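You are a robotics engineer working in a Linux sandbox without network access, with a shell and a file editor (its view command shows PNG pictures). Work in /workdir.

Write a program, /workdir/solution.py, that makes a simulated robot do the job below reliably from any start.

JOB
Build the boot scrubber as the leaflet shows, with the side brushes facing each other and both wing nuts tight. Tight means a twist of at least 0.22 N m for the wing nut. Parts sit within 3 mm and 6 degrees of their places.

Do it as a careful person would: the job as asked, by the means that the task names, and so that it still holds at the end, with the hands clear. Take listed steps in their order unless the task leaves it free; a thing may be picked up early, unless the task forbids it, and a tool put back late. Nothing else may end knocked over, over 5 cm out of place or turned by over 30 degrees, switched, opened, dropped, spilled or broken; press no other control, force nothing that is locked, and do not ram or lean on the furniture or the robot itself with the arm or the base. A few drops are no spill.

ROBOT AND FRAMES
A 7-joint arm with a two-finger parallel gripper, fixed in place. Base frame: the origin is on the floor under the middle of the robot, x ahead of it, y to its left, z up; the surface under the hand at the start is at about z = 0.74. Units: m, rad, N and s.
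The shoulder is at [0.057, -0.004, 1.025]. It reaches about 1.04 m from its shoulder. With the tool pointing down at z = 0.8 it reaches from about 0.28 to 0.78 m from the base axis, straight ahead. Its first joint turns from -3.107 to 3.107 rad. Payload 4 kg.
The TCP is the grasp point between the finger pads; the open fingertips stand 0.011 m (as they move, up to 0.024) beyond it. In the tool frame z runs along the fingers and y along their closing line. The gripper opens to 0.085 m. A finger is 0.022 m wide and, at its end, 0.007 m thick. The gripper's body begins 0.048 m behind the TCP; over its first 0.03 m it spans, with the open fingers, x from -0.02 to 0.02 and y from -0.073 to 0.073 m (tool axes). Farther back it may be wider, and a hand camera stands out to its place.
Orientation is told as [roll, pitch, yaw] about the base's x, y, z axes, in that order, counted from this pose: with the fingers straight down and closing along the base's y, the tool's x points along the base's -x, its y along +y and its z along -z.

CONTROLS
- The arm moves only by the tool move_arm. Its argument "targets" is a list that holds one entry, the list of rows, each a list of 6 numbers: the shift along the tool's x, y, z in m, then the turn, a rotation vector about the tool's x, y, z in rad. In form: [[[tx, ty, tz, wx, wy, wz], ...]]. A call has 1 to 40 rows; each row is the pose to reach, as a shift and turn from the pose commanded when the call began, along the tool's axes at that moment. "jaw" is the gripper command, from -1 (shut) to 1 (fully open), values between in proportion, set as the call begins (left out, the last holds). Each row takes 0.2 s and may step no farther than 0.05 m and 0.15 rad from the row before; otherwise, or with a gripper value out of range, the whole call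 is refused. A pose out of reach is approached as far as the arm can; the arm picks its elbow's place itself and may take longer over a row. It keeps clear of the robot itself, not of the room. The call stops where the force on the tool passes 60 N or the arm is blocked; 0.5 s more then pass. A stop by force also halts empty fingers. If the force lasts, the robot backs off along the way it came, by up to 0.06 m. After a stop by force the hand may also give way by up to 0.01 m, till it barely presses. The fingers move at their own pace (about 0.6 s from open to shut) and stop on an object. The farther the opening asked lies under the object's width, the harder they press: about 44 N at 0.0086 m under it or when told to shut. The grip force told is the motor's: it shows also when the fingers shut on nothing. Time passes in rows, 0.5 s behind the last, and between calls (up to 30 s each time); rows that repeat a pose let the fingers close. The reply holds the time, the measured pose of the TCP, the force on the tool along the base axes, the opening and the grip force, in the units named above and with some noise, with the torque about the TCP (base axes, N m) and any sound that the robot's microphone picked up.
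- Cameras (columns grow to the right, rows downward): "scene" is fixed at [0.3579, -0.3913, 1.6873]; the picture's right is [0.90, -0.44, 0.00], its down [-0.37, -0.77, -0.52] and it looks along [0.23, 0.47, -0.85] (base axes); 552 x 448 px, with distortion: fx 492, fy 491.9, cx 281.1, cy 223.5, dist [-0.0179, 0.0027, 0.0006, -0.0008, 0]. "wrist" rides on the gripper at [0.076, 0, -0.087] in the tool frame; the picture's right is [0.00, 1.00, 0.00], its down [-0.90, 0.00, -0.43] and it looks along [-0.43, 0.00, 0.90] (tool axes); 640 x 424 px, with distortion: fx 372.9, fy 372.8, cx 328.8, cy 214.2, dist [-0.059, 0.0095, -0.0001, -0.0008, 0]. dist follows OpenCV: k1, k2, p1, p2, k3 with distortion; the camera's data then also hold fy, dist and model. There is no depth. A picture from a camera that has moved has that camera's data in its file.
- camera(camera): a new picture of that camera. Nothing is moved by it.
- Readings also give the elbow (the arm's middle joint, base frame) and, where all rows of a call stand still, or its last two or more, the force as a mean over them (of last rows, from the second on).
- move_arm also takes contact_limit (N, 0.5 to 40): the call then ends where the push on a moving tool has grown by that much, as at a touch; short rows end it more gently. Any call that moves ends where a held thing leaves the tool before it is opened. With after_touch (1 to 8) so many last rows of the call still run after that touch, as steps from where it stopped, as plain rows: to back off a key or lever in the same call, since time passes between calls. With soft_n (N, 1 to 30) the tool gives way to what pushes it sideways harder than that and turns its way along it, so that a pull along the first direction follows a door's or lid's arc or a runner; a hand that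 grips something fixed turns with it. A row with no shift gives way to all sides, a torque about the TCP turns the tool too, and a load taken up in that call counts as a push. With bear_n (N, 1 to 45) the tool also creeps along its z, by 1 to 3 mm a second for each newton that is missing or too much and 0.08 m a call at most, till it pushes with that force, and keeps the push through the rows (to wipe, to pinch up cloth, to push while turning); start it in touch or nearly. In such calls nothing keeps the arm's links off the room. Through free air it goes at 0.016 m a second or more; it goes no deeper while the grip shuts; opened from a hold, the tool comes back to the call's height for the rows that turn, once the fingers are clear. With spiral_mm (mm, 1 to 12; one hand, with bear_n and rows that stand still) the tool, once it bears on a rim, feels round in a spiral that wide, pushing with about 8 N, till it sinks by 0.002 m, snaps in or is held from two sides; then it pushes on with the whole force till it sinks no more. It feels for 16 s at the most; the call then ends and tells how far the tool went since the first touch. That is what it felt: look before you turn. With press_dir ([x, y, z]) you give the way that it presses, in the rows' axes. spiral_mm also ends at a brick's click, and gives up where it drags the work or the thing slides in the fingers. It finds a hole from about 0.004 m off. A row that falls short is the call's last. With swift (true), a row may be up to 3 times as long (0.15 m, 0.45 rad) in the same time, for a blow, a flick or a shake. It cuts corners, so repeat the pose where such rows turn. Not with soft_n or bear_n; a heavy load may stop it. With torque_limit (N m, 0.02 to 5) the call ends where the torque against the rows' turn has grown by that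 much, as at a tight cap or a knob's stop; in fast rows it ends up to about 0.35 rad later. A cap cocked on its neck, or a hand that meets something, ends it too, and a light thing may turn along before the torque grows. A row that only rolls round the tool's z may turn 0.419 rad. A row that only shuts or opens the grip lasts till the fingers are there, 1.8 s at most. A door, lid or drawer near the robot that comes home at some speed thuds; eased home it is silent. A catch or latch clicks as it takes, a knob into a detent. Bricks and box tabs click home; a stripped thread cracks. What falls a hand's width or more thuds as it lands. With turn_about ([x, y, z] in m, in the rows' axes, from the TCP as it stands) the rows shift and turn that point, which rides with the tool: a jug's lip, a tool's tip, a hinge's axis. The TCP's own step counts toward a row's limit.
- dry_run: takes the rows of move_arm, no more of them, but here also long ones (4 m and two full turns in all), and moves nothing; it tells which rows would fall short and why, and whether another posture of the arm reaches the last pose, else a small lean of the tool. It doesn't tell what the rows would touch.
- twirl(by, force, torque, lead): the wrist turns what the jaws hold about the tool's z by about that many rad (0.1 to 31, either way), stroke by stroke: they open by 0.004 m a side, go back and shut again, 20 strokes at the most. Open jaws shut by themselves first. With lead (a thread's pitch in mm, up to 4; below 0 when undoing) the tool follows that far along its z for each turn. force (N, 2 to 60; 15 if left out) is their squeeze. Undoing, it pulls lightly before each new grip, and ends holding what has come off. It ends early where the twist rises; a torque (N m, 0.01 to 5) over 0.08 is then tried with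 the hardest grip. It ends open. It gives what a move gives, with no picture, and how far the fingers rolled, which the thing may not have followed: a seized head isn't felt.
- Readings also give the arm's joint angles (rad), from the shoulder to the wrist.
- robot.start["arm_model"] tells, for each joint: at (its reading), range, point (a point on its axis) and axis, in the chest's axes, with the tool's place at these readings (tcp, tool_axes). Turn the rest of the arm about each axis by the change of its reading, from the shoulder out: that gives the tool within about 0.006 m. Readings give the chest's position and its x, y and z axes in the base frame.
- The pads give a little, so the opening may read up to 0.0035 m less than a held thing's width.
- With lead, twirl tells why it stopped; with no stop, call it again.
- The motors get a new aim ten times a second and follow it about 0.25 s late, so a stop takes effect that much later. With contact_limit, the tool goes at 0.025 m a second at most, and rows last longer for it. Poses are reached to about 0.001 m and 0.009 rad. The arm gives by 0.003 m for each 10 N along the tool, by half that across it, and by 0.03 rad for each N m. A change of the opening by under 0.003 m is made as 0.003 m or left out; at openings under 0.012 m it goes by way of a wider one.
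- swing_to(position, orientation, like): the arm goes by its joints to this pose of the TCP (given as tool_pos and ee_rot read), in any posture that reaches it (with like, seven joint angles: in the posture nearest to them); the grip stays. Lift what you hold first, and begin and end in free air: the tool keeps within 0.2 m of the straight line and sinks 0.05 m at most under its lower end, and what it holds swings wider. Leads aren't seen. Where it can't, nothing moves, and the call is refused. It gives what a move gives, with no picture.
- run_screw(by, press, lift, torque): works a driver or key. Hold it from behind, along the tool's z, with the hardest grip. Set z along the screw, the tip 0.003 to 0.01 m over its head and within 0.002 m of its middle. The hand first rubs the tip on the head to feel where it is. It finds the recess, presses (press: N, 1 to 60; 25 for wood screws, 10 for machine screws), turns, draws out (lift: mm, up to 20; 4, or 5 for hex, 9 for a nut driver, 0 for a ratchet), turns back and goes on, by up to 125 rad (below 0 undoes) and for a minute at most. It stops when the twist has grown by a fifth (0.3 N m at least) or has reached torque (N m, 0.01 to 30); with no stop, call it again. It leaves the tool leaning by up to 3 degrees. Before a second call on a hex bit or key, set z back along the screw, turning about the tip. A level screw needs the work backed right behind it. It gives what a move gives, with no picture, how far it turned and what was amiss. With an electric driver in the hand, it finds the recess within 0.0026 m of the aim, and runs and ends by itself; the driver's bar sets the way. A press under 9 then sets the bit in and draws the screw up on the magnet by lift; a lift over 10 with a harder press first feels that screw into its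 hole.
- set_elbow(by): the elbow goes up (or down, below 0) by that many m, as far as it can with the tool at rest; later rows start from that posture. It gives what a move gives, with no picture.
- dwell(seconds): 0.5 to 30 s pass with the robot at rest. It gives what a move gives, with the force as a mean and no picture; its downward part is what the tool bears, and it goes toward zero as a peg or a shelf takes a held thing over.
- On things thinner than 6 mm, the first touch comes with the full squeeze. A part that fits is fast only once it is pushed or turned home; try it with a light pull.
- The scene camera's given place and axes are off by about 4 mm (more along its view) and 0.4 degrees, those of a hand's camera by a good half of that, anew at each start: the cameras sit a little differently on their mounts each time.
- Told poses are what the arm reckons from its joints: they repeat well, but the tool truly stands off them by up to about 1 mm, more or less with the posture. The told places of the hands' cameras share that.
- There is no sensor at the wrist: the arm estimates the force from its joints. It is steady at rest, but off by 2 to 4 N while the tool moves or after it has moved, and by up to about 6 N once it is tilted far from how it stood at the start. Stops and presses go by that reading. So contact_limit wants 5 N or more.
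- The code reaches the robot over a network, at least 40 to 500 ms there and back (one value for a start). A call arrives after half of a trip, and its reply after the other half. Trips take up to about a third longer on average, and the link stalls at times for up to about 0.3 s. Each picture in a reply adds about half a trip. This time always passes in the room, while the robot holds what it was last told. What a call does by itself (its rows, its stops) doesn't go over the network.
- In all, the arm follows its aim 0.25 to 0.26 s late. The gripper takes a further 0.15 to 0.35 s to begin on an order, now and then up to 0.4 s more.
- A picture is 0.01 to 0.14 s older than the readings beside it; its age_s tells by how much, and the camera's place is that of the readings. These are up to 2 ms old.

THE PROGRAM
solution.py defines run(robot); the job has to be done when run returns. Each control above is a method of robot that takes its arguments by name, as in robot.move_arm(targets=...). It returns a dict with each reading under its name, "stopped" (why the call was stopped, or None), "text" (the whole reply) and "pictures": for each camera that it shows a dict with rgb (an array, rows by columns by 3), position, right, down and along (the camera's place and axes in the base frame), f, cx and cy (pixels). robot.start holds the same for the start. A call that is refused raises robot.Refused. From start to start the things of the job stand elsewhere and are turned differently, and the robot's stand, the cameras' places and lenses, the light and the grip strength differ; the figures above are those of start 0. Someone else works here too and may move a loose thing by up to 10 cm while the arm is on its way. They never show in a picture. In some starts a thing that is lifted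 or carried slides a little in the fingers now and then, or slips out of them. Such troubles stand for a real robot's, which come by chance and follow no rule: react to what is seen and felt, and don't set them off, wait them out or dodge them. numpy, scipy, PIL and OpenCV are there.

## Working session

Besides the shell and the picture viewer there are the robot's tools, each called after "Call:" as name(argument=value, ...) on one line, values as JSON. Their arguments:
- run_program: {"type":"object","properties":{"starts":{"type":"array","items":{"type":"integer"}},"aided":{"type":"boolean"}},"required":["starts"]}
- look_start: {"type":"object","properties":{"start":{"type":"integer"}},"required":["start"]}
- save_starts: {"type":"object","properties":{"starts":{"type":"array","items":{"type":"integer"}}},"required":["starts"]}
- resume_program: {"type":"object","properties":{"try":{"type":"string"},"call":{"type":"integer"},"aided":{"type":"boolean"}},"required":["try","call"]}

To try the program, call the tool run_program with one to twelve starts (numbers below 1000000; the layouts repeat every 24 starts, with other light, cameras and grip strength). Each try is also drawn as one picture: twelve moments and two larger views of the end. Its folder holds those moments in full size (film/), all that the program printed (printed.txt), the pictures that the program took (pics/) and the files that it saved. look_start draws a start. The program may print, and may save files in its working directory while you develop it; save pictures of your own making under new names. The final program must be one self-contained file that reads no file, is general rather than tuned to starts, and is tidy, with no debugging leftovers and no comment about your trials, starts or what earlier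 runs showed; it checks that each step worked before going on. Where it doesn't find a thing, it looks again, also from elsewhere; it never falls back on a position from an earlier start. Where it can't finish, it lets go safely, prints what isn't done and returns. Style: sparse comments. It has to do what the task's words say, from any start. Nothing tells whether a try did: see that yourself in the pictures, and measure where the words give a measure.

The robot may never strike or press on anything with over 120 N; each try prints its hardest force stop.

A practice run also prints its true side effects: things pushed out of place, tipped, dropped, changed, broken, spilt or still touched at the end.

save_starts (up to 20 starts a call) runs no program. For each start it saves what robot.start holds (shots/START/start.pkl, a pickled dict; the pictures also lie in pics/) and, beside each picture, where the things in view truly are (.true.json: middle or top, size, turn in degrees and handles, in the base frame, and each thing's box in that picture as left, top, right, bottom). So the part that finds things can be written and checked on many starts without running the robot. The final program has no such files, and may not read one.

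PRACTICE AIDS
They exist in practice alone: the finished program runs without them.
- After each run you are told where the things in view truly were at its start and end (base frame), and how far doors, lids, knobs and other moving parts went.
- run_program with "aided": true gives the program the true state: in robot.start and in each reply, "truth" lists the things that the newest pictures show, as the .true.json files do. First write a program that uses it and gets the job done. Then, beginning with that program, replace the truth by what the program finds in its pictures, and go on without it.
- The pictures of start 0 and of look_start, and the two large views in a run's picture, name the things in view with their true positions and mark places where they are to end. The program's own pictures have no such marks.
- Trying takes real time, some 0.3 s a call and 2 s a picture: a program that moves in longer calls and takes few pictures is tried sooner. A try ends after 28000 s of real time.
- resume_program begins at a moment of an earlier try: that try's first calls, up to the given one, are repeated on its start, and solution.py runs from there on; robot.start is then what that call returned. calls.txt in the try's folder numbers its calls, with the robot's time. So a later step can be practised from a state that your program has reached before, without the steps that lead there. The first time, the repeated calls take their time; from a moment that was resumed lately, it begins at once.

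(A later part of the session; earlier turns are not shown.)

```bash
cd /workdir/dev; cat b_see.py
```

```text
# ---------------------------------------------------------------- seeing

def log_colours(rgb):
    """Red and blue against green, and brightness, all as logarithms."""
    logs = np.log(cv2.GaussianBlur(rgb.astype(np.float32), (0, 0), 1.0) + 8)
    return logs[..., 0] - logs[..., 1], logs[..., 2] - logs[..., 1], logs[..., 1]


def table_tint(picture):
    """The commonest colour among the brighter pixels."""
    red, blue, light = log_colours(picture["rgb"])
    bright = light > np.median(light) - 0.2
    counts, reds, blues = np.histogram2d(red[bright], blue[bright], 60, [(-0.2, 0.4), (-0.5, 0.1)])
    i, j = np.unravel_index(cv2.blur(counts, (3, 3)).argmax(), counts.shape)
    near = bright & (np.hypot(red - reds[i], blue - blues[j]) < 0.04)
    return np.array([np.median(values[near]) for values in (red, blue, light)])


def grown(mask, pixels):
    return cv2.distanceTransform((~mask.astype(bool)).astype(np.uint8), cv2.DIST_L2, 5) <= pixels + 0.4


def patches(mask, least):
    """The connected patches of a mask that have at least so many pixels."""
    count, labels, stats, _ = cv2.connectedComponentsWithStats(mask.astype(np.uint8))
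    return [labels == i for i in range(1, count) if stats[i, cv2.CC_STAT_AREA] >= least]


def merged(masks, shape):
    return sum(masks, np.zeros(shape, bool))


def hull(mask):
    filled = np.zeros(mask.shape, np.uint8)
    if mask.any():
        cv2.fillConvexPoly(filled, cv2.convexHull(cv2.findNonZero(mask.astype(np.uint8))), 1)
    return filled > 0


def told_eye(picture):
    eye = frame(picture["position"])
    eye[:3, :3] = np.transpose([picture["right"], picture["down"], picture["along"]])
    return eye


class View:
    """One picture of the hand camera, which sits at `mount` on the tool. `screens` ride with the tool too."""

    def __init__(self, picture, tool, screens, tint, mount):
        self.picture, self.tool, self.screens, self.tint = picture, tool, screens, tint
        self.eye = tool @ mount
        self.shape = picture["rgb"].shape[:2]
        self.lens = np.array([[picture["f"], 0, picture["cx"]], [0, picture["fy"], picture["cy"]], [0, 0, 1]])
        self.scale = picture["f"] / (self.eye[2, 3] - TABLE_Z)
        self.smooth = cv2.GaussianBlur(picture["rgb"].astype(np.float32), (0, 0), 0.7)

    def project(self, points, eye=None):
        eye = self.eye if eye is None else eye
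        local = (points - eye[:3, 3]) @ eye[:3, :3]
        x, y = np.clip(local[:, :2] / np.maximum(local[:, 2:], 0.005), -2, 2).T
        k1, k2, p1, p2, k3 = self.picture["dist"]
        rr = x * x + y * y
        gain = 1 + rr * (k1 + rr * (k2 + rr * k3))
        bent = np.stack([x * gain + 2 * p1 * x * y + p2 * (rr + 2 * x * x),
                         y * gain + 2 * p2 * x * y + p1 * (rr + 2 * y * y)], 1)
        return bent * self.lens.diagonal()[:2] + self.lens[:2, 2]

    def ray(self, pixel):
        x, y = cv2.undistortPoints(np.array([[pixel]], float), self.lens, np.array(self.picture["dist"], float))[0, 0]
        return unit(self.eye[:3, :3] @ [x, y, 1])

    def at_height(self, pixel, z):
        ray = self.ray(pixel)
        return self.eye[:3, 3] + ray * (z - self.eye[2, 3]) / min(ray[2], -0.05)

    def sample(self, image, pixels, outside):
        u, v = np.round(pixels).astype(int).T
        inside = (u >= 2) & (v >= 2) & (u < self.shape[1] - 2) & (v < self.shape[0] - 2)
        return np.where(inside, image[v * inside, u * inside], outside)

    def cover(self, solids, pose):
        mask = np.zeros(self.shape, np.uint8)
        for solid in solids:
            pixels = np.round(self.project(placed(pose, solid.corners))).astype(np.int32)
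            cv2.fillConvexPoly(mask, cv2.convexHull(pixels), 1)
        return mask > 0

    @cached_property
    def hand(self):
        return grown(self.cover(self.screens, self.tool), 4)

    @cached_property
    def colours(self):
        red, blue, light = (values - tint for values, tint in zip(log_colours(self.picture["rgb"]), self.tint))
        plain = (np.abs(red) < 0.05) & (np.abs(blue) < 0.05) & (light > -0.7)
        if plain.mean() > 0.05:
            light = light - np.median(light[plain])
        colours = np.full(self.shape, TABLE, np.uint8)
        colours[blue > 0.055] = STEEL
        colours[(light < -0.9) | ((light < -0.65) & (blue > 0.04))] = BLACK
        colours[(red < -0.15) & (blue < 0.1)] = GREEN
        warm = (red > 0.085) & (red - blue > 0.15)
        colours[warm] = np.where((light < -1.0) | (red > 0.33), BROWN, WOOD)[warm]
        colours[self.hand] = HIDDEN
        return colours

    @cached_property
    def foreign(self):
        """The leaflet and other big pale things."""
        pale = cv2.morphologyEx((self.colours == STEEL).astype(np.uint8), cv2.MORPH_OPEN, np.ones((5, 5), np.uint8))
        return merged(map(hull, patches(grown(pale, 4), (0.055 * self.scale) ** 2)), self.shape)

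    @cached_property
    def top(self):
        """The table top, which is smooth and of one colour, with all that lies on it."""
        light = cv2.GaussianBlur(log_colours(self.picture["rgb"])[2], (0, 0), 1.2)
        smooth = np.hypot(*np.gradient(light)) < 0.012
        table = cv2.erode((smooth & (self.colours == TABLE)).astype(np.uint8), np.ones((5, 5), np.uint8))
        outline, bay = hull(merged(patches(table, 12000), self.shape)), 0.04 * self.scale
        bare = merged(patches(~grown(self.colours != TABLE, 2) & outline, 12000), self.shape)
        return outline & ~self.foreign | ~grown(~grown(bare, bay), bay)

    def unexplained(self, things):
        """The colours, less those that these things account for. The base's plate stays, as a background."""
        colours = self.colours.copy()
        solids = [solid for thing in things for solid in thing.solids if solid.corners[:, 2].max() > TABLE_Z + 0.02]
        for stuff in range(GREEN, HIDDEN):
            cover = grown(self.cover([solid for solid in solids if solid.stuff == stuff], np.eye(4)), 4)
            colours[cover & (AGREEMENT[stuff][self.colours] > 0)] = HIDDEN
        return colours

    def match(self, model, pose, colours):
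        """Summed agreement of the model's colours with the picture, pixels seen, pixels in all."""
        pixels = self.project(placed(pose, model.corners))
        low = np.floor(pixels.min(0)).astype(int)
        high = np.ceil(pixels.max(0)).astype(int) + 1
        if (high - low).max() > 1200:
            return 0.0, 0, 1
        drawn = np.zeros((high - low)[::-1], np.uint8)
        outlines = np.split(np.round((pixels - low) * 8).astype(np.int32), model.splits)
        for i in np.argsort(-norm(placed(pose, model.middles) - self.eye[:3, 3], axis=1)):
            cv2.fillConvexPoly(drawn, cv2.convexHull(outlines[i]), model.solids[i].stuff, shift=3)
        (u0, v0), (u1, v1) = (np.clip(corner, 0, self.shape[::-1]) for corner in (low, high))
        inside = drawn[max(v0 - low[1], 0):max(v1 - low[1], 0), max(u0 - low[0], 0):max(u1 - low[0], 0)]
        if inside.size == 0:
            return 0.0, 0, 1
        pairs = np.bincount((inside * 7 + colours[v0:v1, u0:u1]).ravel(), minlength=42).reshape(6, 7)[1:]
        return float((pairs * AGREEMENT[1:]).sum()), pairs[:, :HIDDEN].sum(), max(np.count_nonzero(drawn), 1)

    def agreement(self, model, pose):
        """Mean agreement of the model's colours with the picture, and the share of it that is in sight."""
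        agreement, seen, whole = self.match(model, pose, self.colours)
        return agreement / max(seen, 1), seen / whole

    def shows_gone(self, model, pose):
        """Whether much bare table shows where a big thing should be."""
        colours = self.colours[self.cover(model.solids, pose) & ~self.hand]
        return len(colours) > (0.1 * self.scale) ** 2 and np.mean(colours == TABLE) > 0.14

    def visible_edges(self, model, pose):
        """Edge samples of the model that show: points in its frame, pixels, and normals in the picture."""
        eye = placed(inv(pose), self.eye[:3, 3])
        points, tangents, left, right = model.edges.transpose(1, 0, 2)
        front_left, front_right = ((normal * (eye - points)).sum(1) > 0 for normal in (left, right))
        bend = (left * right).sum(1)
        keep = np.where((bend > 0.6) & (bend < 0.9999), front_left != front_right, front_left | front_right)
        points, tangents = points[keep], tangents[keep]
        pixels = self.project(placed(pose, points))
        along = self.project(placed(pose, points + 1e-4 * tangents)) - pixels
        keep = ~self.sample(self.hand, pixels, True)
        for solid in model.solids:
            keep &= ~solid.hides(eye, points)
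        return points[keep], pixels[keep], unit(along[keep])[:, ::-1] * [1, -1]

    def find_edges(self, pixels, normals, reach):
        """Distance along each normal to the likeliest edge, and how clear that edge is (0 to 1)."""
        steps = np.arange(-reach - 1, reach + 1.01, 0.5)
        across = normals[:, ::-1] * [1, -1]
        profile = 0
        for side in (-1, 0, 1):
            grid = ((pixels + side * across)[:, None] + steps[:, None] * normals[:, None]).astype(np.float32)
            profile = profile + cv2.remap(self.smooth, grid, None, cv2.INTER_CUBIC, borderMode=cv2.BORDER_REPLICATE)
        slope = norm(profile[:, 2:] - profile[:, :-2], axis=2) / 3
        before, here, after, steps = slope[:, :-2], slope[:, 1:-1], slope[:, 2:], steps[2:-2]
        peaks = here * (here >= before) * (here >= after)
        best = np.arange(len(pixels)), (np.sqrt(peaks) * np.exp(-(steps / reach) ** 2)).argmax(1)
        curve = np.minimum(before[best] - 2 * here[best] + after[best], -1e-6)
        fraction = np.clip(0.25 * (before[best] - after[best]) / curve, -0.25, 0.25)
        gloom = np.clip(np.sqrt(3 * 70 / np.maximum(profile.mean((1, 2)), 1)), 1, 2)
        return steps[best[1]] + fraction, np.clip((gloom * peaks[best] - 3) / 10, 0, 1)


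# How far a pose may give in each of its six freedoms, in m and rad.
ON_TABLE = np.array([0.02, 0.02, 0, 0, 0, 0.3])
LEVEL = np.array([0.003, 0.003, 0.003, 0, 0, 0.1])
ANYHOW = np.array([0.003, 0.003, 0.003, 0.1, 0.1, 0.1])
IN_HAND = np.array([0.004, 0.001, 0.003, 0.005, 0.06, 0.01])
MOUNT = np.array([0.003, 0.003, 0.003, 0.003, 0.003, 0.003])


def upright_at(model, pose):
    return frame(placed(pose, model.middle))


def fit_edges(views, model, pose, give, about=None, reaches=(6, 4, 3, 2), mount=None):
    """Pose that lays the model's edges on those in the pictures, and the share of edges that agree.

    Given a mount, the camera's seat on the hand is fitted as well and returned in place of the share.
    """
    about = upright_at(model, pose) if about is None else about
    spread = np.r_[give, np.zeros(6) if mount is None else MOUNT]
    free = np.flatnonzero(spread)
    state, share = np.zeros(12), 0.0

    def pixels_of(view, points, state):
        eye = view.eye if mount is None else view.tool @ stepped(mount, state[6:])
        return view.project(placed(nudged(pose, about, state[:6]), points), eye)

    for reach in reaches:
        found = []
        for view in views:
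            points, _, normals = view.visible_edges(model, nudged(pose, about, state[:6]))
            if len(points) > 5:
                pixels = pixels_of(view, points, state)
                slopes = [((pixels_of(view, points, state + 1e-6 * np.eye(12)[k]) - pixels) * normals).sum(1) / 1e-6
                          for k in free]
                found.append(np.c_[(*view.find_edges(pixels, normals, reach), *slopes)])
        if not found:
            break
        found = np.vstack(found)
        misses, clear, slopes = found[:, 0], found[:, 1], found[:, 2:]
        stiffness, step = 4 / spread[free] ** 2, np.zeros(len(free))
        for _ in range(6):
            weights = clear / (1 + ((misses - slopes @ step) / max(0.5, reach / 4)) ** 2)
            step = np.linalg.solve(slopes.T @ (slopes * weights[:, None]) + np.diag(stiffness),
                                   slopes.T @ (weights * misses) - stiffness * state[free])
        state[free] += step
        share = float(np.mean(np.sqrt(clear) * (np.abs(misses - slopes @ step) < 1)))
    fitted = nudged(pose, about, state[:6])
    return (fitted, share) if mount is None else (fitted, stepped(mount, state[6:]))


def climb(score, model, pose, steps, axes=None, halvings=3):
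    """Pattern search for the pose with the highest score, about the model's middle and along its axes or these."""
    best, steps = score(pose), np.array(steps, float)
    for _ in range(halvings + 1):
        for _ in range(8):
            before = best
            for k, sign in product(np.flatnonzero(steps), (1, -1)):
                about = pose @ frame(model.middle)
                if axes is not None:
                    about[:3, :3] = axes
                trial = nudged(pose, about, sign * steps[k] * np.eye(6)[k])
                value = score(trial)
                if value > best:
                    best, pose = value, trial
            if best == before:
                break
        steps /= 2
    return best, pose


class Thing:
    """A model at a pose. `merit` tells how well one picture showed it; an examined thing was fitted to several."""

    def __init__(self, model, pose, merit=0.0, examined=False):
        self.model, self.pose, self.merit, self.examined = model, pose, merit, examined

    @property
    def middle(self):
        return placed(self.pose, self.model.middle)

    @property
    def solids(self):
        return [solid.at(self.pose) for solid in self.model.solids]

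    @property
    def upright(self):
        return self.pose[2, 2] > 0.995

    def overlaps(self, other):
        return norm(self.middle - other.middle) < (self.model.size.min() + other.model.size.min()) / 2.4


def lay_over(view, model, pixel, colours, rest):
    """The pose near a pixel that agrees best with the picture, and its share of matching edges."""
    def score(pose):
        return view.match(model, pose, colours)[0]

    x, y, _ = view.at_height(pixel, placed(model.resting(rest), model.middle)[2])
    poses = [model.resting(spun(yaw) @ rest, x, y) for yaw in np.arange(20) * PI / 10]
    if model is not NUT:  # steel mirrors the table, so its colours say little
        step = model.size.min() / 4
        climbs = [climb(score, model, pose, (step, step, 0, 0, 0, 0.15)) for pose in sorted(poses, key=score)[-3:]]
        best = max(climbs, key=lambda found: found[0])[1]
        poses = [best @ frame((along, 0, 0)) for along in (-0.002, 0, 0.002)]
    reach = max(3, 0.002 * view.scale)
    fits = [fit_edges([view], model, pose, ON_TABLE, reaches=(1.5 * reach, reach, 2)) for pose in poses]
    return max(fits, key=lambda fit: fit[1])


def small_patches(mask, most):
    _, labels, stats, _ = cv2.connectedComponentsWithStats(mask.astype(np.uint8))
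    return mask & (stats[:, cv2.CC_STAT_AREA] < most)[labels]


def densest(seeds, blur):
    _, peak, _, pixel = cv2.minMaxLoc(cv2.GaussianBlur(seeds.astype(np.float32), (0, 0), blur))
    return pixel if peak > 0.2 else None


def find_base(view, model):
    """The base as a picture shows it, if it does."""
    pixel = densest(np.isin(view.colours, model.stuffs) & view.top, 0.04 * view.scale)
    if pixel is None:
        return None
    pose, share = lay_over(view, model, pixel, view.colours, frame())
    agreement, sight = view.agreement(model, pose)
    return Thing(BASE, pose, sight * share) if sight > 0.4 and agreement > 0.6 else None


def find_parts(view, colours):
    """Parts that lie on the table. What has been explained is blanked out in `colours`."""
    things = []
    for models, least_agreement, least_share in (([SOLE, SIDE], 0.55, 0.4), ([SLEEVE], 0.35, 0.6), ([NUT], -0.1, 0.55)):
        _, girth, length = view.scale * np.sort(models[0].size)
        blobs = (colours != TABLE) & (colours != HIDDEN) & ~view.foreign
        seeds = np.isin(colours, models[0].stuffs) & view.top & small_patches(blobs, 7 * girth * length)
        for _ in range(6):
            pixel = densest(seeds, 0.4 * girth)
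            if pixel is None:
                break
            fits = [(model, *lay_over(view, model, pixel, colours, frame())) for model in models]
            model, pose, share = max(fits, key=lambda fit: view.match(fit[0], fit[1], colours)[0])
            agreement, seen, whole = view.match(model, pose, colours)
            cover = grown(view.cover(model.solids, pose), 3)
            ring = colours[grown(cover, 5) & ~cover]
            alone = np.sum(ring == TABLE) / max(np.sum(ring != HIDDEN), 1)
            seeds &= ~cover & (cv2.circle(np.zeros(view.shape, np.uint8), pixel, int(girth / 2), 1, -1) == 0)
            if seen > 0.7 * whole and agreement > least_agreement * seen and share > least_share and alone > 0.65:
                things.append(Thing(model, pose, (seen / whole) ** 3 * share * np.sqrt(view.scale)))
                colours[cover] = HIDDEN
    return things


def middle_of_colours(views, colours, model, point):
    """The middle of the space near the point that shows the model's colours in all the pictures."""
    pitch, span = model.size.min() / 6, 0.05 + model.size.max() / 2
    grid = np.moveaxis(np.mgrid[-span:span:pitch, -span:span:pitch, 0.004:0.14:pitch], 0, -1)
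    points, votes = grid.reshape(-1, 3) + [*point[:2], TABLE_Z], 1
    for view, seen in zip(views, colours):
        seen = view.sample(seen, view.project(points), HIDDEN)
        votes = votes * (np.isin(seen, model.stuffs) + 0.2 * (seen == HIDDEN) + 0.01)
    dense = gaussian_filter(votes.reshape(grid.shape[:3]), 2) * np.exp(-(norm(grid[..., :2], axis=-1) / span) ** 2)
    middle = points[dense.argmax()]
    for _ in range(6):
        middle = np.average(points, 0, votes * np.exp(-(norm(points - middle, axis=1) / model.size.max() * 1.7) ** 4))
    return middle


def tidied(model, pose):
    """Of the poses that look alike, the one with z upward and, for a sleeve, with y level."""
    if model in REVERSIBLE and pose[2, 2] < 0:
        pose = nudged(pose, pose @ frame(model.middle), [0, 0, 0, 0, PI, 0])
    return pose @ spun(heading(pose[2, :2])) if model is SLEEVE else pose


def fit_anyhow(views, model, point, known):
    """The part near the point, however it has tumbled, if the pictures show one."""
    colours = [view.unexplained(known) for view in views]
    if model is NUT:  # it is as pale as the leaflet
        colours = [np.where(view.foreign & ~view.top, HIDDEN, seen) for view, seen in zip(views, colours)]

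    def match(pose):
        return np.sum([view.match(model, pose, seen) for view, seen in zip(views, colours)], 0)

    def score(pose):
        return match(pose)[0]

    def sunk(pose):
        return max(TABLE_Z - 0.002 - placed(pose, model.corners)[:, 2].min(), 0)

    def fitted(pose, give):
        pose, share = fit_edges(views, model.among(known, pose), pose, give, upright_at(model, pose), (7, 5, 3, 2))
        return tidied(model, pose), share

    middle, step, fits = middle_of_colours(views, colours, model, point), model.size.min() / 5, []
    for up in RESTS:
        poses = [model.resting(spun(yaw) @ frame(turn=between(up, UP)), *middle[:2]) for yaw in np.arange(24) * PI / 12]
        poses += [raised(pose, max(middle[2] - placed(pose, model.middle)[2], 0)) for pose in poses]
        starts = []
        for pose in sorted(poses, key=score, reverse=True):
            if len(starts) < 3 and all(apart(pose, start)[1] > 0.7 for start in starts):
                starts.append(pose)
        starts += [climb(score, model, pose, (step, step, step, 0.15, 0.15, 0.15), halvings=2)[1] for pose in starts]
        fits += [fitted(pose, ANYHOW) for pose in starts]
    best = max(1, *(score(pose) for pose, _ in fits))
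    pose, share = max(fits, key=lambda fit: fit[1] + score(fit[0]) / best - 40 * sunk(fit[0]))
    if pose[2, 2] > 0.97:
        pose_level = nudged(pose, upright_at(model, pose), [0, 0, 0, *between(pose[:3, 2], UP)])
        if pose_level[2, 3] < TABLE_Z + 0.003:
            level = fitted(raised(pose_level, TABLE_Z - pose_level[2, 3]), LEVEL * [1, 1, 0, 1, 1, 1])
        else:
            level = fitted(pose_level, LEVEL)
        pose, share = level if level[1] > share - 0.12 or sunk(pose) else (pose, share)
    agreement, seen, whole = match(pose)
    least_share, least_agreement = {NUT: (0.43, 0.25), SLEEVE: (0.42, 0.7)}.get(model, (0.3, 0.7))
    DEBUG.append((share, agreement / max(seen, 1), seen / whole))
    if share > least_share and agreement > least_agreement * seen and seen > 0.25 * whole:
        return Thing(model, pose, agreement, examined=True)
    return None
```

```bash
cd /workdir/dev; cat c_arm.py d_bench.py
```

```text
# ---------------------------------------------------------------- the arm

SHOULDER = np.array([0.06, 0.0, 1.025])
UPPER_ARM, FOREARM, HAND = 0.421, 0.314, 0.309
REACH = 0.722
ROLL_RANGE = 2.8
CAMERA = np.array([0.076, 0.0, -0.087])
OPEN = 0.085
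TRAVEL_Z, TRAVEL_RADIUS = 0.95, 0.66
DOWN = np.diag([1.0, -1.0, -1.0, 1.0])


def from_polar(radius, bearing, height, lean_x=0.0, lean_y=0.0, roll=0.0):
    """A tool pose told about the shoulder. Without lean and roll it points down, the camera outermost."""
    leaning = frame((radius, 0, height), (lean_x, lean_y, 0))
    return frame((*SHOULDER[:2], 0), (0, 0, bearing)) @ leaning @ spun(roll) @ DOWN


def to_polar(tool):
    out = tool[:3, 3] - SHOULDER
    axes = (spun(-heading(out)) @ tool)[:3, :3]
    lean = between(-UP, axes[:, 2])
    roll = heading(frame(turn=-lean)[:3, :3] @ axes[:, 0])
    return np.array([norm(out[:2]), heading(out), tool[2, 3], *lean[:2], roll])


def radius_of(pose):
    return norm(pose[:2, 3] - SHOULDER[:2])


def wrist_of(tool):
    return tool[:3, 3] - HAND * tool[:3, 2] - SHOULDER


def within_reach(tool):
    """The pose, drawn toward the shoulder as far as need be."""
    wrist = wrist_of(tool)
    excess = max(norm(wrist[:2]) - np.sqrt(REACH ** 2 - wrist[2] ** 2), 0)
    return frame((*(-excess * unit(wrist[:2])), 0)) @ tool


def bend_of(tool):
    """The tool's axes in those of the forearm with the elbow up: z along it, x the way that the wrist bends."""
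    wrist = wrist_of(tool)
    span = norm(wrist)
    droop = np.arccos(min((span ** 2 + FOREARM ** 2 - UPPER_ARM ** 2) / (2 * span * FOREARM), 1)) if span > 0.2 else PI
    forearm = spun(heading(wrist)) @ frame(turn=(0, np.arccos(wrist[2] / span) + droop, 0))
    return forearm[:3, :3].T @ tool[:3, :3]


def reachable(tool):
    """Whether the arm gets there with its wrist neither straight nor near a stop."""
    if not 0.255 < norm(wrist_of(tool)) < REACH + 1e-6:
        return False
    bend = bend_of(tool)
    last_joint = heading(bend[2])
    roll = last_joint + wrap(to_polar(tool)[5] - last_joint)
    return bend[0, 2] > 0.12 and bend[2, 2] > np.cos(1.95) and max(abs(last_joint), abs(roll)) < ROLL_RANGE


class Arm:
    """Moves the tool and keeps track of the aim: the pose last commanded, from which the rows are counted."""

    def __init__(self, robot):
        self.robot = robot
        self.held, self.width, self.trust = None, OPEN, 1
        self.read(robot.start)

    def call(self, control, **arguments):
        try:
            return getattr(self.robot, control)(**arguments)
        except self.robot.Refused as why:
            raise Setback(f"{control} was refused: {why}") from None

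    def read(self, reply, aim=None):
        self.tool = frame(reply["tool_pos"])
        self.tool[:3, :3] = Rotation.from_euler("xyz", reply["ee_rot"]).as_matrix() @ np.diag([-1, 1, -1])
        self.aim, self.trust = (self.tool, 1) if aim is None else (aim, self.trust)
        before, self.width = self.width, reply["grip_width"]
        self.moment, self.joints, self.stopped = reply["moment"], reply["joint angles"], reply["stopped"]
        if self.held:
            name = self.held.model.name
            if self.width < 0.002 or reply["grip_force"] < 5:
                self.held = None
                raise Setback(f"the {name} slipped out of the fingers")
            if abs(self.width - before) > 0.004:
                raise Setback(f"the {name} is coming loose")

    def settle(self):
        """In free air, draws the aim toward the measured pose; the less, the longer it has held good."""
        self.trust = min(self.trust + 1, 4)
        miss = offset(self.aim, self.tool)
        gains = np.where(np.abs(miss) > np.repeat([0.0018, 0.015], 3), 1, 1 / self.trust)
        self.aim = stepped(self.aim, gains * miss)

    @property
    def roll(self):
        return self.joints[6] + wrap(to_polar(self.tool)[5] - self.joints[6])

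    def send(self, rows, opening=None, **options):
        """Makes one call and tells whether it got to its last row."""
        if opening is not None:
            options["jaw"] = float(np.clip(2 * opening / OPEN - 1, -1, 1))
        reply = self.call("move_arm", targets=[np.asarray(rows).tolist()], **options)
        arrived = not reply["stopped"] and "out of reach" not in reply["text"]
        way, aim = rows[-1], None
        if "on the row's line" in reply["text"]:
            aim = stepped(self.aim, way * (placed(inv(self.aim), reply["tool_pos"]) @ way[:3]) / (way[:3] @ way[:3]))
        elif arrived and "bear_n" not in options:
            aim = stepped(self.aim, way)
        self.read(reply, aim)
        return arrived

    def line(self, goal, **options):
        way = offset(self.aim, goal)
        return self.send(np.linspace(0, way, 2 + int(max(norm(way[:3]) / 0.02, norm(way[3:]) / 0.12)))[1:], **options)

    def reach(self, goal, **options):
        if not self.line(goal, **options):
            raise Setback("the arm was stopped on its way")
        self.settle()

    def rise(self, height):
        self.line(within_reach(raised(self.aim, max(height - self.aim[2, 3], 0))))

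    def grip(self, opening):
        self.send(np.zeros((1, 6)), opening)

    def spin(self, angle, sink=0.0, **options):
        """Rolls the tool about its own axis, clockwise as seen from behind."""
        return self.send(np.linspace(0, [0, 0, sink, 0, 0, angle], 2 + int(abs(angle) / 0.21))[1:], **options)

    def route(self, goal, floor):
        """Corners of a way up, in, round the shoulder, out and down that never rolls through the last joint's stop."""
        start, end = np.r_[to_polar(self.aim)[:5], self.roll], to_polar(goal)
        if alike(self.aim, goal, 0.02, 0.3) and abs(start[5] - end[5]) < 1:
            return [np.linspace(start, end, 10)]
        corners = [start, *(np.r_[min(ends[0], TRAVEL_RADIUS), ends[1:]] for ends in (start, end)), end]
        way = np.vstack([np.linspace(*leg, count) for *leg, count in zip(corners, corners[1:], (30, 90, 30))])
        for polar in way:
            while polar[4] < 0 and bend_of(from_polar(*polar))[0, 2] < 0.1:
                polar[4] += 0.02
            polar[2] = max(polar[2], floor(from_polar(*polar)))
        gone = np.r_[0, np.cumsum(norm(np.diff(way, axis=0) * [1, 0.55, 0, 0.1, 0.1, 0.06], axis=1))]
        way[:, 2] = (way[:, 2] - 1.5 * np.abs(gone - gone[:, None])).max(1)
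        return [np.linspace(start, way[0], 40), way, np.linspace(way[-1], end, 40)]

    def drive(self, legs, opening):
        poses = []
        for leg in legs:
            fine = [within_reach(from_polar(*polar)) for polar in leg]
            for pose, after in zip(fine, fine[1:]):
                pace = 0.025 if self.held or pose[2, 3] < TRAVEL_Z - MM else 0.04
                if not alike(poses[-1] if poses else self.aim, after, pace, 0.14):
                    poses.append(pose)
            poses.append(fine[-1])
        while poses:
            count = next((i for i, pose in enumerate(poses[:40]) if apart(self.aim, pose)[1] > 2.6), 40)
            if not self.send([offset(self.aim, pose) for pose in poses[:count]], opening):
                return False
            poses = poses[count:]
        return True

    def regroup(self):
        """High over the table, swings the arm back into its plainest posture."""
        self.rise(1.05)
        bearing = to_polar(self.tool)[1]
        x, y, z = from_polar(0.5, bearing, 1.1)[:3, 3]
        self.read(self.call("swing_to", position=[x, y, z], orientation=[0, 0, wrap(bearing + PI)],
                            like=[bearing, 0.3, 0, 1.3, 0, 1.5, 0]))

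    def travel(self, goal, opening=None, floor=lambda tool: TRAVEL_Z):
        """Goes to the goal; on the way the TCP keeps above what `floor` gives for each pose."""
        goal = within_reach(goal)
        for afresh in (False, True):
            if afresh:
                self.regroup()
            arrived = self.drive(self.route(goal, floor), opening)
            if self.stopped:
                raise Setback("the arm was stopped on its way")
            if arrived and abs(self.joints[2]) > 0.9:
                self.read(self.call("set_elbow", by=0.2), self.aim)
            if arrived and (afresh or abs(self.joints[2]) < 1.7 and abs(self.joints[4]) < 2.3):
                self.settle()
                if apart(self.tool, goal)[0] > 0.004:
                    self.reach(goal)
                return
        raise Setback("the arm cannot get there")

    def twist(self):
        """The steady torque about the vertical."""
        self.read(self.call("dwell", seconds=0.5), self.aim)
        return self.moment[2]

    def picture(self):
        return self.call("camera", camera="wrist")["pictures"]["wrist"]


# ---------------------------------------------------------------- what is known of the table

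# Camera places over the table: radius and bearing from the shoulder, outward lean.
SURVEY = [(0.46, -0.26, 0.0), (0.70, -0.42, 0.12), (0.70, 0.21, 0.12), (0.70, 0.84, 0.12), (0.46, 0.61, 0.0)]
SECOND_SURVEY = [(0.40, 1.2, 0.0), (0.66, 1.2, 0.2), (0.72, 0.52, 0.3), (0.72, -0.1, 0.3), (0.66, -0.8, 0.2),
                 (0.40, -0.8, 0.0), (0.36, 0.2, 0.0), (0.56, 0.2, 0.0)]
CELL, MAP_CORNER, MAP_SHAPE = 0.005, np.array([-0.2, -0.9]), (320, 400)
ROUND_THE_BASE = [(0.95, -2.1), (1.02, -0.7), (0.93, 0.8), (0.97, 2.2)]  # height and roll
SEATED = np.array([0.002, 0.002, 0.002, 0.02, 0.02, 0.1])
CARRY_HEIGHT = 0.055


def lookout(radius, bearing, lean):
    return from_polar(radius, bearing, 1.22, lean_y=-0.44 - lean) @ frame(-CAMERA)


def cells_of(points):
    cells = np.round((np.asarray(points)[..., :2] - MAP_CORNER) / CELL).astype(np.int32)
    return tuple(np.clip(cells, 0, np.array(MAP_SHAPE) - 1).T)


def relief_of(things):
    """A map of how high these things rise over the table."""
    heights = np.zeros(MAP_SHAPE, np.float32)
    for solid in sorted((solid for thing in things for solid in thing.solids), key=lambda s: s.corners[:, 2].max()):
        outline = cv2.convexHull(np.column_stack(cells_of(solid.corners)[::-1]).astype(np.int32))
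        cv2.fillConvexPoly(heights, outline, float(solid.corners[:, 2].max() - TABLE_Z))
    return heights


def distances_within(mask):
    return CELL * cv2.distanceTransform(mask.astype(np.uint8), cv2.DIST_L2, 5)


def misfit(model, seat, pose):
    """A part's shift from a seat and its turn from it, but for turns that make no difference."""
    local = inv(seat) @ pose
    yaw = heading(local[:3, 0])
    return local[:3, 3], np.hypot({SOLE: wrap(2 * yaw) / 2, SIDE: yaw}.get(model, 0), norm(between(local[:3, 2], UP)))


class Bench:
    """The base, the parts fitted to it (in its frame), the loose parts, and what else rises from the table."""

    def __init__(self, arm):
        self.arm = arm
        eye = told_eye(arm.robot.start["pictures"]["wrist"])
        self.tint, self.mount = None, stepped(np.eye(4), offset(arm.tool, eye))
        self.base, self.measured = None, False
        self.fitted, self.loose, self.mirages = [], [], []
        self.bare = np.zeros(MAP_SHAPE, bool)
        self.skyline = np.zeros(MAP_SHAPE)

    @property
    def assembly(self):
        return BASE.among(self.fitted, np.eye(4))

    @property
    def things(self):
        return [Thing(self.assembly, self.base)] + self.loose

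    def count(self, model):
        return sum(thing.model is model for thing in self.loose + self.fitted)

    def look(self):
        picture, held = self.arm.picture(), self.arm.held
        self.tint = table_tint(picture) if self.tint is None else self.tint
        screens = finger_solids(self.arm.width) + (held.solids if held else [])
        view = View(picture, self.arm.tool, screens, self.tint, self.mount)
        if self.measured and view.shows_gone(self.assembly, self.base):
            self.measured = False
            raise Setback("the base is not where it was")
        return view

    def again(self, view, screens=None):
        return View(view.picture, view.tool, screens or view.screens, self.tint, self.mount)

    def look_from(self, tool):
        self.arm.travel(tool, None if self.arm.held else OPEN)
        return self.look()

    def over_base(self, height, roll):
        return from_polar(*to_polar(self.base)[:2], height, roll=roll)

    def facing(self, point, roll):
        """A tool pose from which the camera sees the point from close by, if there is one."""
        radius, bearing, height = to_polar(frame(point))[:3]
        for lean, distance in product((0, 0.15, 0.3, 0.45, 0.6, 0.8), (0.25, 0.29)):
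            tool = from_polar(radius, bearing, height, lean_y=-lean, roll=roll)
            tool = tool @ frame(-placed(self.mount, [0, 0, distance]))
            if reachable(tool) and self.clearance(placed(tool, hand_cloud(OPEN)), self.things) > 0.02:
                return tool
        return None

    def first_survey(self):
        places = SURVEY if self.arm.tool[1, 3] < 0 else SURVEY[::-1]
        views = [self.look_from(lookout(*place)) for place in places]
        self.locate_base(views)
        self.measure_base(calibrate=True)
        for view in views:
            self.note(self.again(view))

    def locate_base(self, views):
        """Finds the base roughly, in these pictures or else in new ones."""
        found = [base for base in (find_base(view, self.assembly) for view in views) if base]
        for place in SECOND_SURVEY + SURVEY:
            if not found:
                found = list(filter(None, [find_base(self.look_from(lookout(*place)), self.assembly)]))
        if not found:
            raise Setback("the base is nowhere to be seen")
        pose = max(found, key=lambda base: base.merit).pose
        flipped = self.base is not None and pose[:3, 0] @ self.base[:3, 0] < 0
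        self.base = pose @ spun(PI * flipped)

    def measure_base(self, calibrate=False):
        """Fits the base to pictures taken all round it. They can also tell how the camera truly sits on the hand."""
        assembly, reaches, self.measured = self.assembly, (12, 8, 5, 3, 2, 2), False
        for _ in range(3):
            places = ROUND_THE_BASE if self.arm.roll < 0 else ROUND_THE_BASE[::-1]
            views, mount = [self.look_from(self.over_base(*place)) for place in places], self.mount
            _, pose = climb(lambda pose: sum(view.match(assembly, pose, view.colours)[0] for view in views),
                            BASE, self.base, (0.016, 0.016, 0, 0, 0, 0.12))
            if calibrate:
                pose, mount = fit_edges(views, BASE, pose, ON_TABLE, reaches=reaches, mount=mount)
                views = [View(view.picture, view.tool, view.screens, self.tint, mount) for view in views]
            pose, share = fit_edges(views, assembly, pose, ON_TABLE, reaches=reaches)
            if share > 0.35 and not any(view.shows_gone(assembly, pose) for view in views):
                self.base, self.mount, self.measured = pose, mount, True
                return views
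            self.locate_base(views)
        raise Setback("the pictures of the base do not agree")

    def shows_seated(self, views, thing):
        """Whether close pictures show a part where it should be on the base. A nut's wings may lag behind."""
        model, seat = thing.model, self.base @ thing.pose
        others = [Thing(BASE.among([other for other in self.fitted if other is not thing], np.eye(4)), self.base)]
        starts = [seat @ spun(lag) for lag in (np.arange(-0.6, 0.7, 0.2) if model is NUT else [0])]
        fits = [fit_edges(views, model.among(others, start), start, SEATED) for start in starts]
        pose, share = max(fits, key=lambda fit: fit[1])
        shift, turn = misfit(model, seat, pose)
        agreement, seen, _ = np.sum([view.match(model, pose, view.unexplained(others)) for view in views], 0)
        DEBUG.append((share, agreement / max(seen, 1), *(shift * 1e3), np.degrees(turn)))
        shows = share > 0.5 if model is NUT else share > 0.3 and agreement > 0.6 * seen
        return shows and norm([*shift[:2], max(shift[2], 0)]) < 0.0028 and turn < 0.1

    def revise(self, view):
        """Forgets the parts that a picture shows to be gone."""
        colours = view.unexplained(self.things[:1])
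        for thing in list(self.loose):
            agreement, seen, whole = view.match(thing.model, thing.pose, colours)
            if seen > 0.5 * whole and agreement < (-0.1 if thing.model is NUT else 0.2) * seen:
                self.loose.remove(thing)

    def note(self, view):
        """Updates the loose parts and the map of bare table from a picture."""
        self.revise(view)
        colours = view.colours.copy()
        for thing in self.things[:1] + [thing for thing in self.loose if thing.examined]:
            colours[grown(view.cover(thing.model.solids, thing.pose), 4)] = HIDDEN
        for thing in self.loose:
            thing.merit *= 0.9
        found = [thing for thing in find_parts(view, colours)
                 if not any(other.model is thing.model and thing.overlaps(other) for other in self.mirages)]
        rivals, self.loose = self.loose + found, []
        for thing in sorted(rivals, key=lambda thing: (not thing.examined, -thing.merit)):
            if not any(thing.overlaps(other) for other in self.loose):
                self.loose.append(thing)
        self.map_table(view)

    def examine(self, point, expected):
        """Looks at a place from three sides and tells whether the expected part, or any missing one, lies there."""
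        tools = [self.facing(point, roll) for roll in np.array([-2, 0, 2]) * (1 if self.arm.roll < 0 else -1)]
        views = [self.look_from(tool) for tool in tools if tool is not None]
        models = [model for model in PARTS if len(views) > 1 and (model is expected or self.count(model) < 2)]
        found = [fit_anyhow(views, model, point, self.things) for model in models]
        found = [thing for thing in found if thing and not any(map(thing.overlaps, self.loose))]
        self.loose += sorted(found, key=lambda thing: thing.merit)[-1:]
        return bool(found)

    def verify(self, thing):
        """Examines a loose part afresh. Where there proves to be none, a single picture is not believed again."""
        self.loose.remove(thing)
        if not self.examine(thing.middle, thing.model):
            self.mirages.append(thing)

    def strays(self, view, model):
        """Places where a picture shows the model's colours and nothing known accounts for them."""
        _, girth, length = view.scale * np.sort(model.size)
        seeds = np.isin(view.unexplained(self.things), model.stuffs) & (view.top | view.cover(BASE.solids, self.base))
        for _ in range(4):
            pixel = densest(seeds, 0.4 * girth)
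            if pixel is not None:
                seeds &= cv2.circle(np.zeros(view.shape, np.uint8), pixel, int(0.7 * length), 1, -1) == 0
                point = view.at_height(pixel, TABLE_Z + 0.02)
                if radius_of(frame(point)) < 1.02 and self.skyline[cells_of(point)] < 0.1:
                    yield point

    def search(self, model):
        """Looks round, first where the hand is, until both parts of a kind are accounted for."""
        radius, bearing = to_polar(self.arm.tool)[:2]
        tried = []
        for place in [(np.clip(radius, 0.46, 0.72), bearing, 0.0)] + SURVEY + SECOND_SURVEY:
            view = self.look_from(lookout(*place))
            self.revise(view)
            for point in self.strays(view, model):
                if self.count(model) < 2 and all(norm(point - other) > 0.025 for other in tried):
                    tried.append(point)
                    self.examine(point, model)
            self.note(view)
            if self.count(model) >= 2:
                return
        raise Setback(f"a {model.name} is nowhere to be seen")

    def map_table(self, view):
        """What has never shown as bare table is taken to rise steeply from its outline."""
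        cells = np.insert(np.indices(MAP_SHAPE).reshape(2, -1).T * CELL + MAP_CORNER, 2, TABLE_Z, 1)
        self.bare |= view.sample((view.colours == TABLE) & view.top, view.project(cells), False).reshape(MAP_SHAPE)
        unknown = ~self.bare & (relief_of(self.things) == 0)
        unknown = cv2.morphologyEx(unknown.astype(np.uint8), cv2.MORPH_OPEN, np.ones((9, 9), np.uint8))
        self.bare |= unknown == 0
        self.skyline = np.minimum(3 * distances_within(unknown), 0.3)

    def clearance(self, points, things):
        """The least gap between the points and the table, what rises from it, and these things."""
        gap = (points[:, 2] - TABLE_Z - self.skyline[cells_of(points)]).min() + 0.003
        points = points[points[:, 2] < TABLE_Z + 0.17]
        for thing in things:
            local = placed(inv(thing.pose), points)
            local = local[np.all(np.abs(local - thing.model.middle) < thing.model.size / 2 + 0.03, axis=1)]
            if len(local):
                gap = min(gap, *(solid.distance(local).min() for solid in thing.model.solids))
        return gap

    def room_beside(self, things):
        """A map of how far it is from each place to one of these things or to the end of the bare table."""
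        return distances_within((relief_of(things) == 0) & (self.skyline == 0))

    def carry(self, goal, passing=False):
        """Takes the held part to the goal, well over everything on the way but no higher.

        A goal that is only passed is taken at that height as well.
        """
        held, disc = self.arm.held, cv2.getStructuringElement(cv2.MORPH_ELLIPSE, (11, 11))
        relief = np.maximum(cv2.dilate(relief_of(self.things), disc), self.skyline)
        lowest = TABLE_Z + np.maximum(relief + 0.02, CARRY_HEIGHT)
        load = np.vstack([placed(held.pose, held.model.cloud), hand_cloud(round(self.arm.width, 3))[::3]])

        def floor(tool):
            points = placed(tool, load)
            return min(tool[2, 3] + (lowest[cells_of(points)] - points[:, 2]).max(), TRAVEL_Z + 0.03)

        self.arm.travel(raised(goal, floor(goal) - goal[2, 3]) if passing else goal, floor=floor)

    def carry_round(self, seat, goal):
        """Takes the held part along the side of the base, not across the work, to the end that the seat is at."""
        x, y, _ = placed(inv(self.base), self.arm.tool[:3, 3])
        end = np.sign(seat[0, 3])
        for along in (-0.16, 0.1):
            if x * end < along - 0.03 and abs(y) < 0.3 + 2 * along:
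                corner = frame(placed(self.base, [along * end, np.copysign(0.125, y), 0]) - goal[:3, 3]) @ goal
                self.carry(within_reach(raised(corner, 0.12)), passing=True)
```

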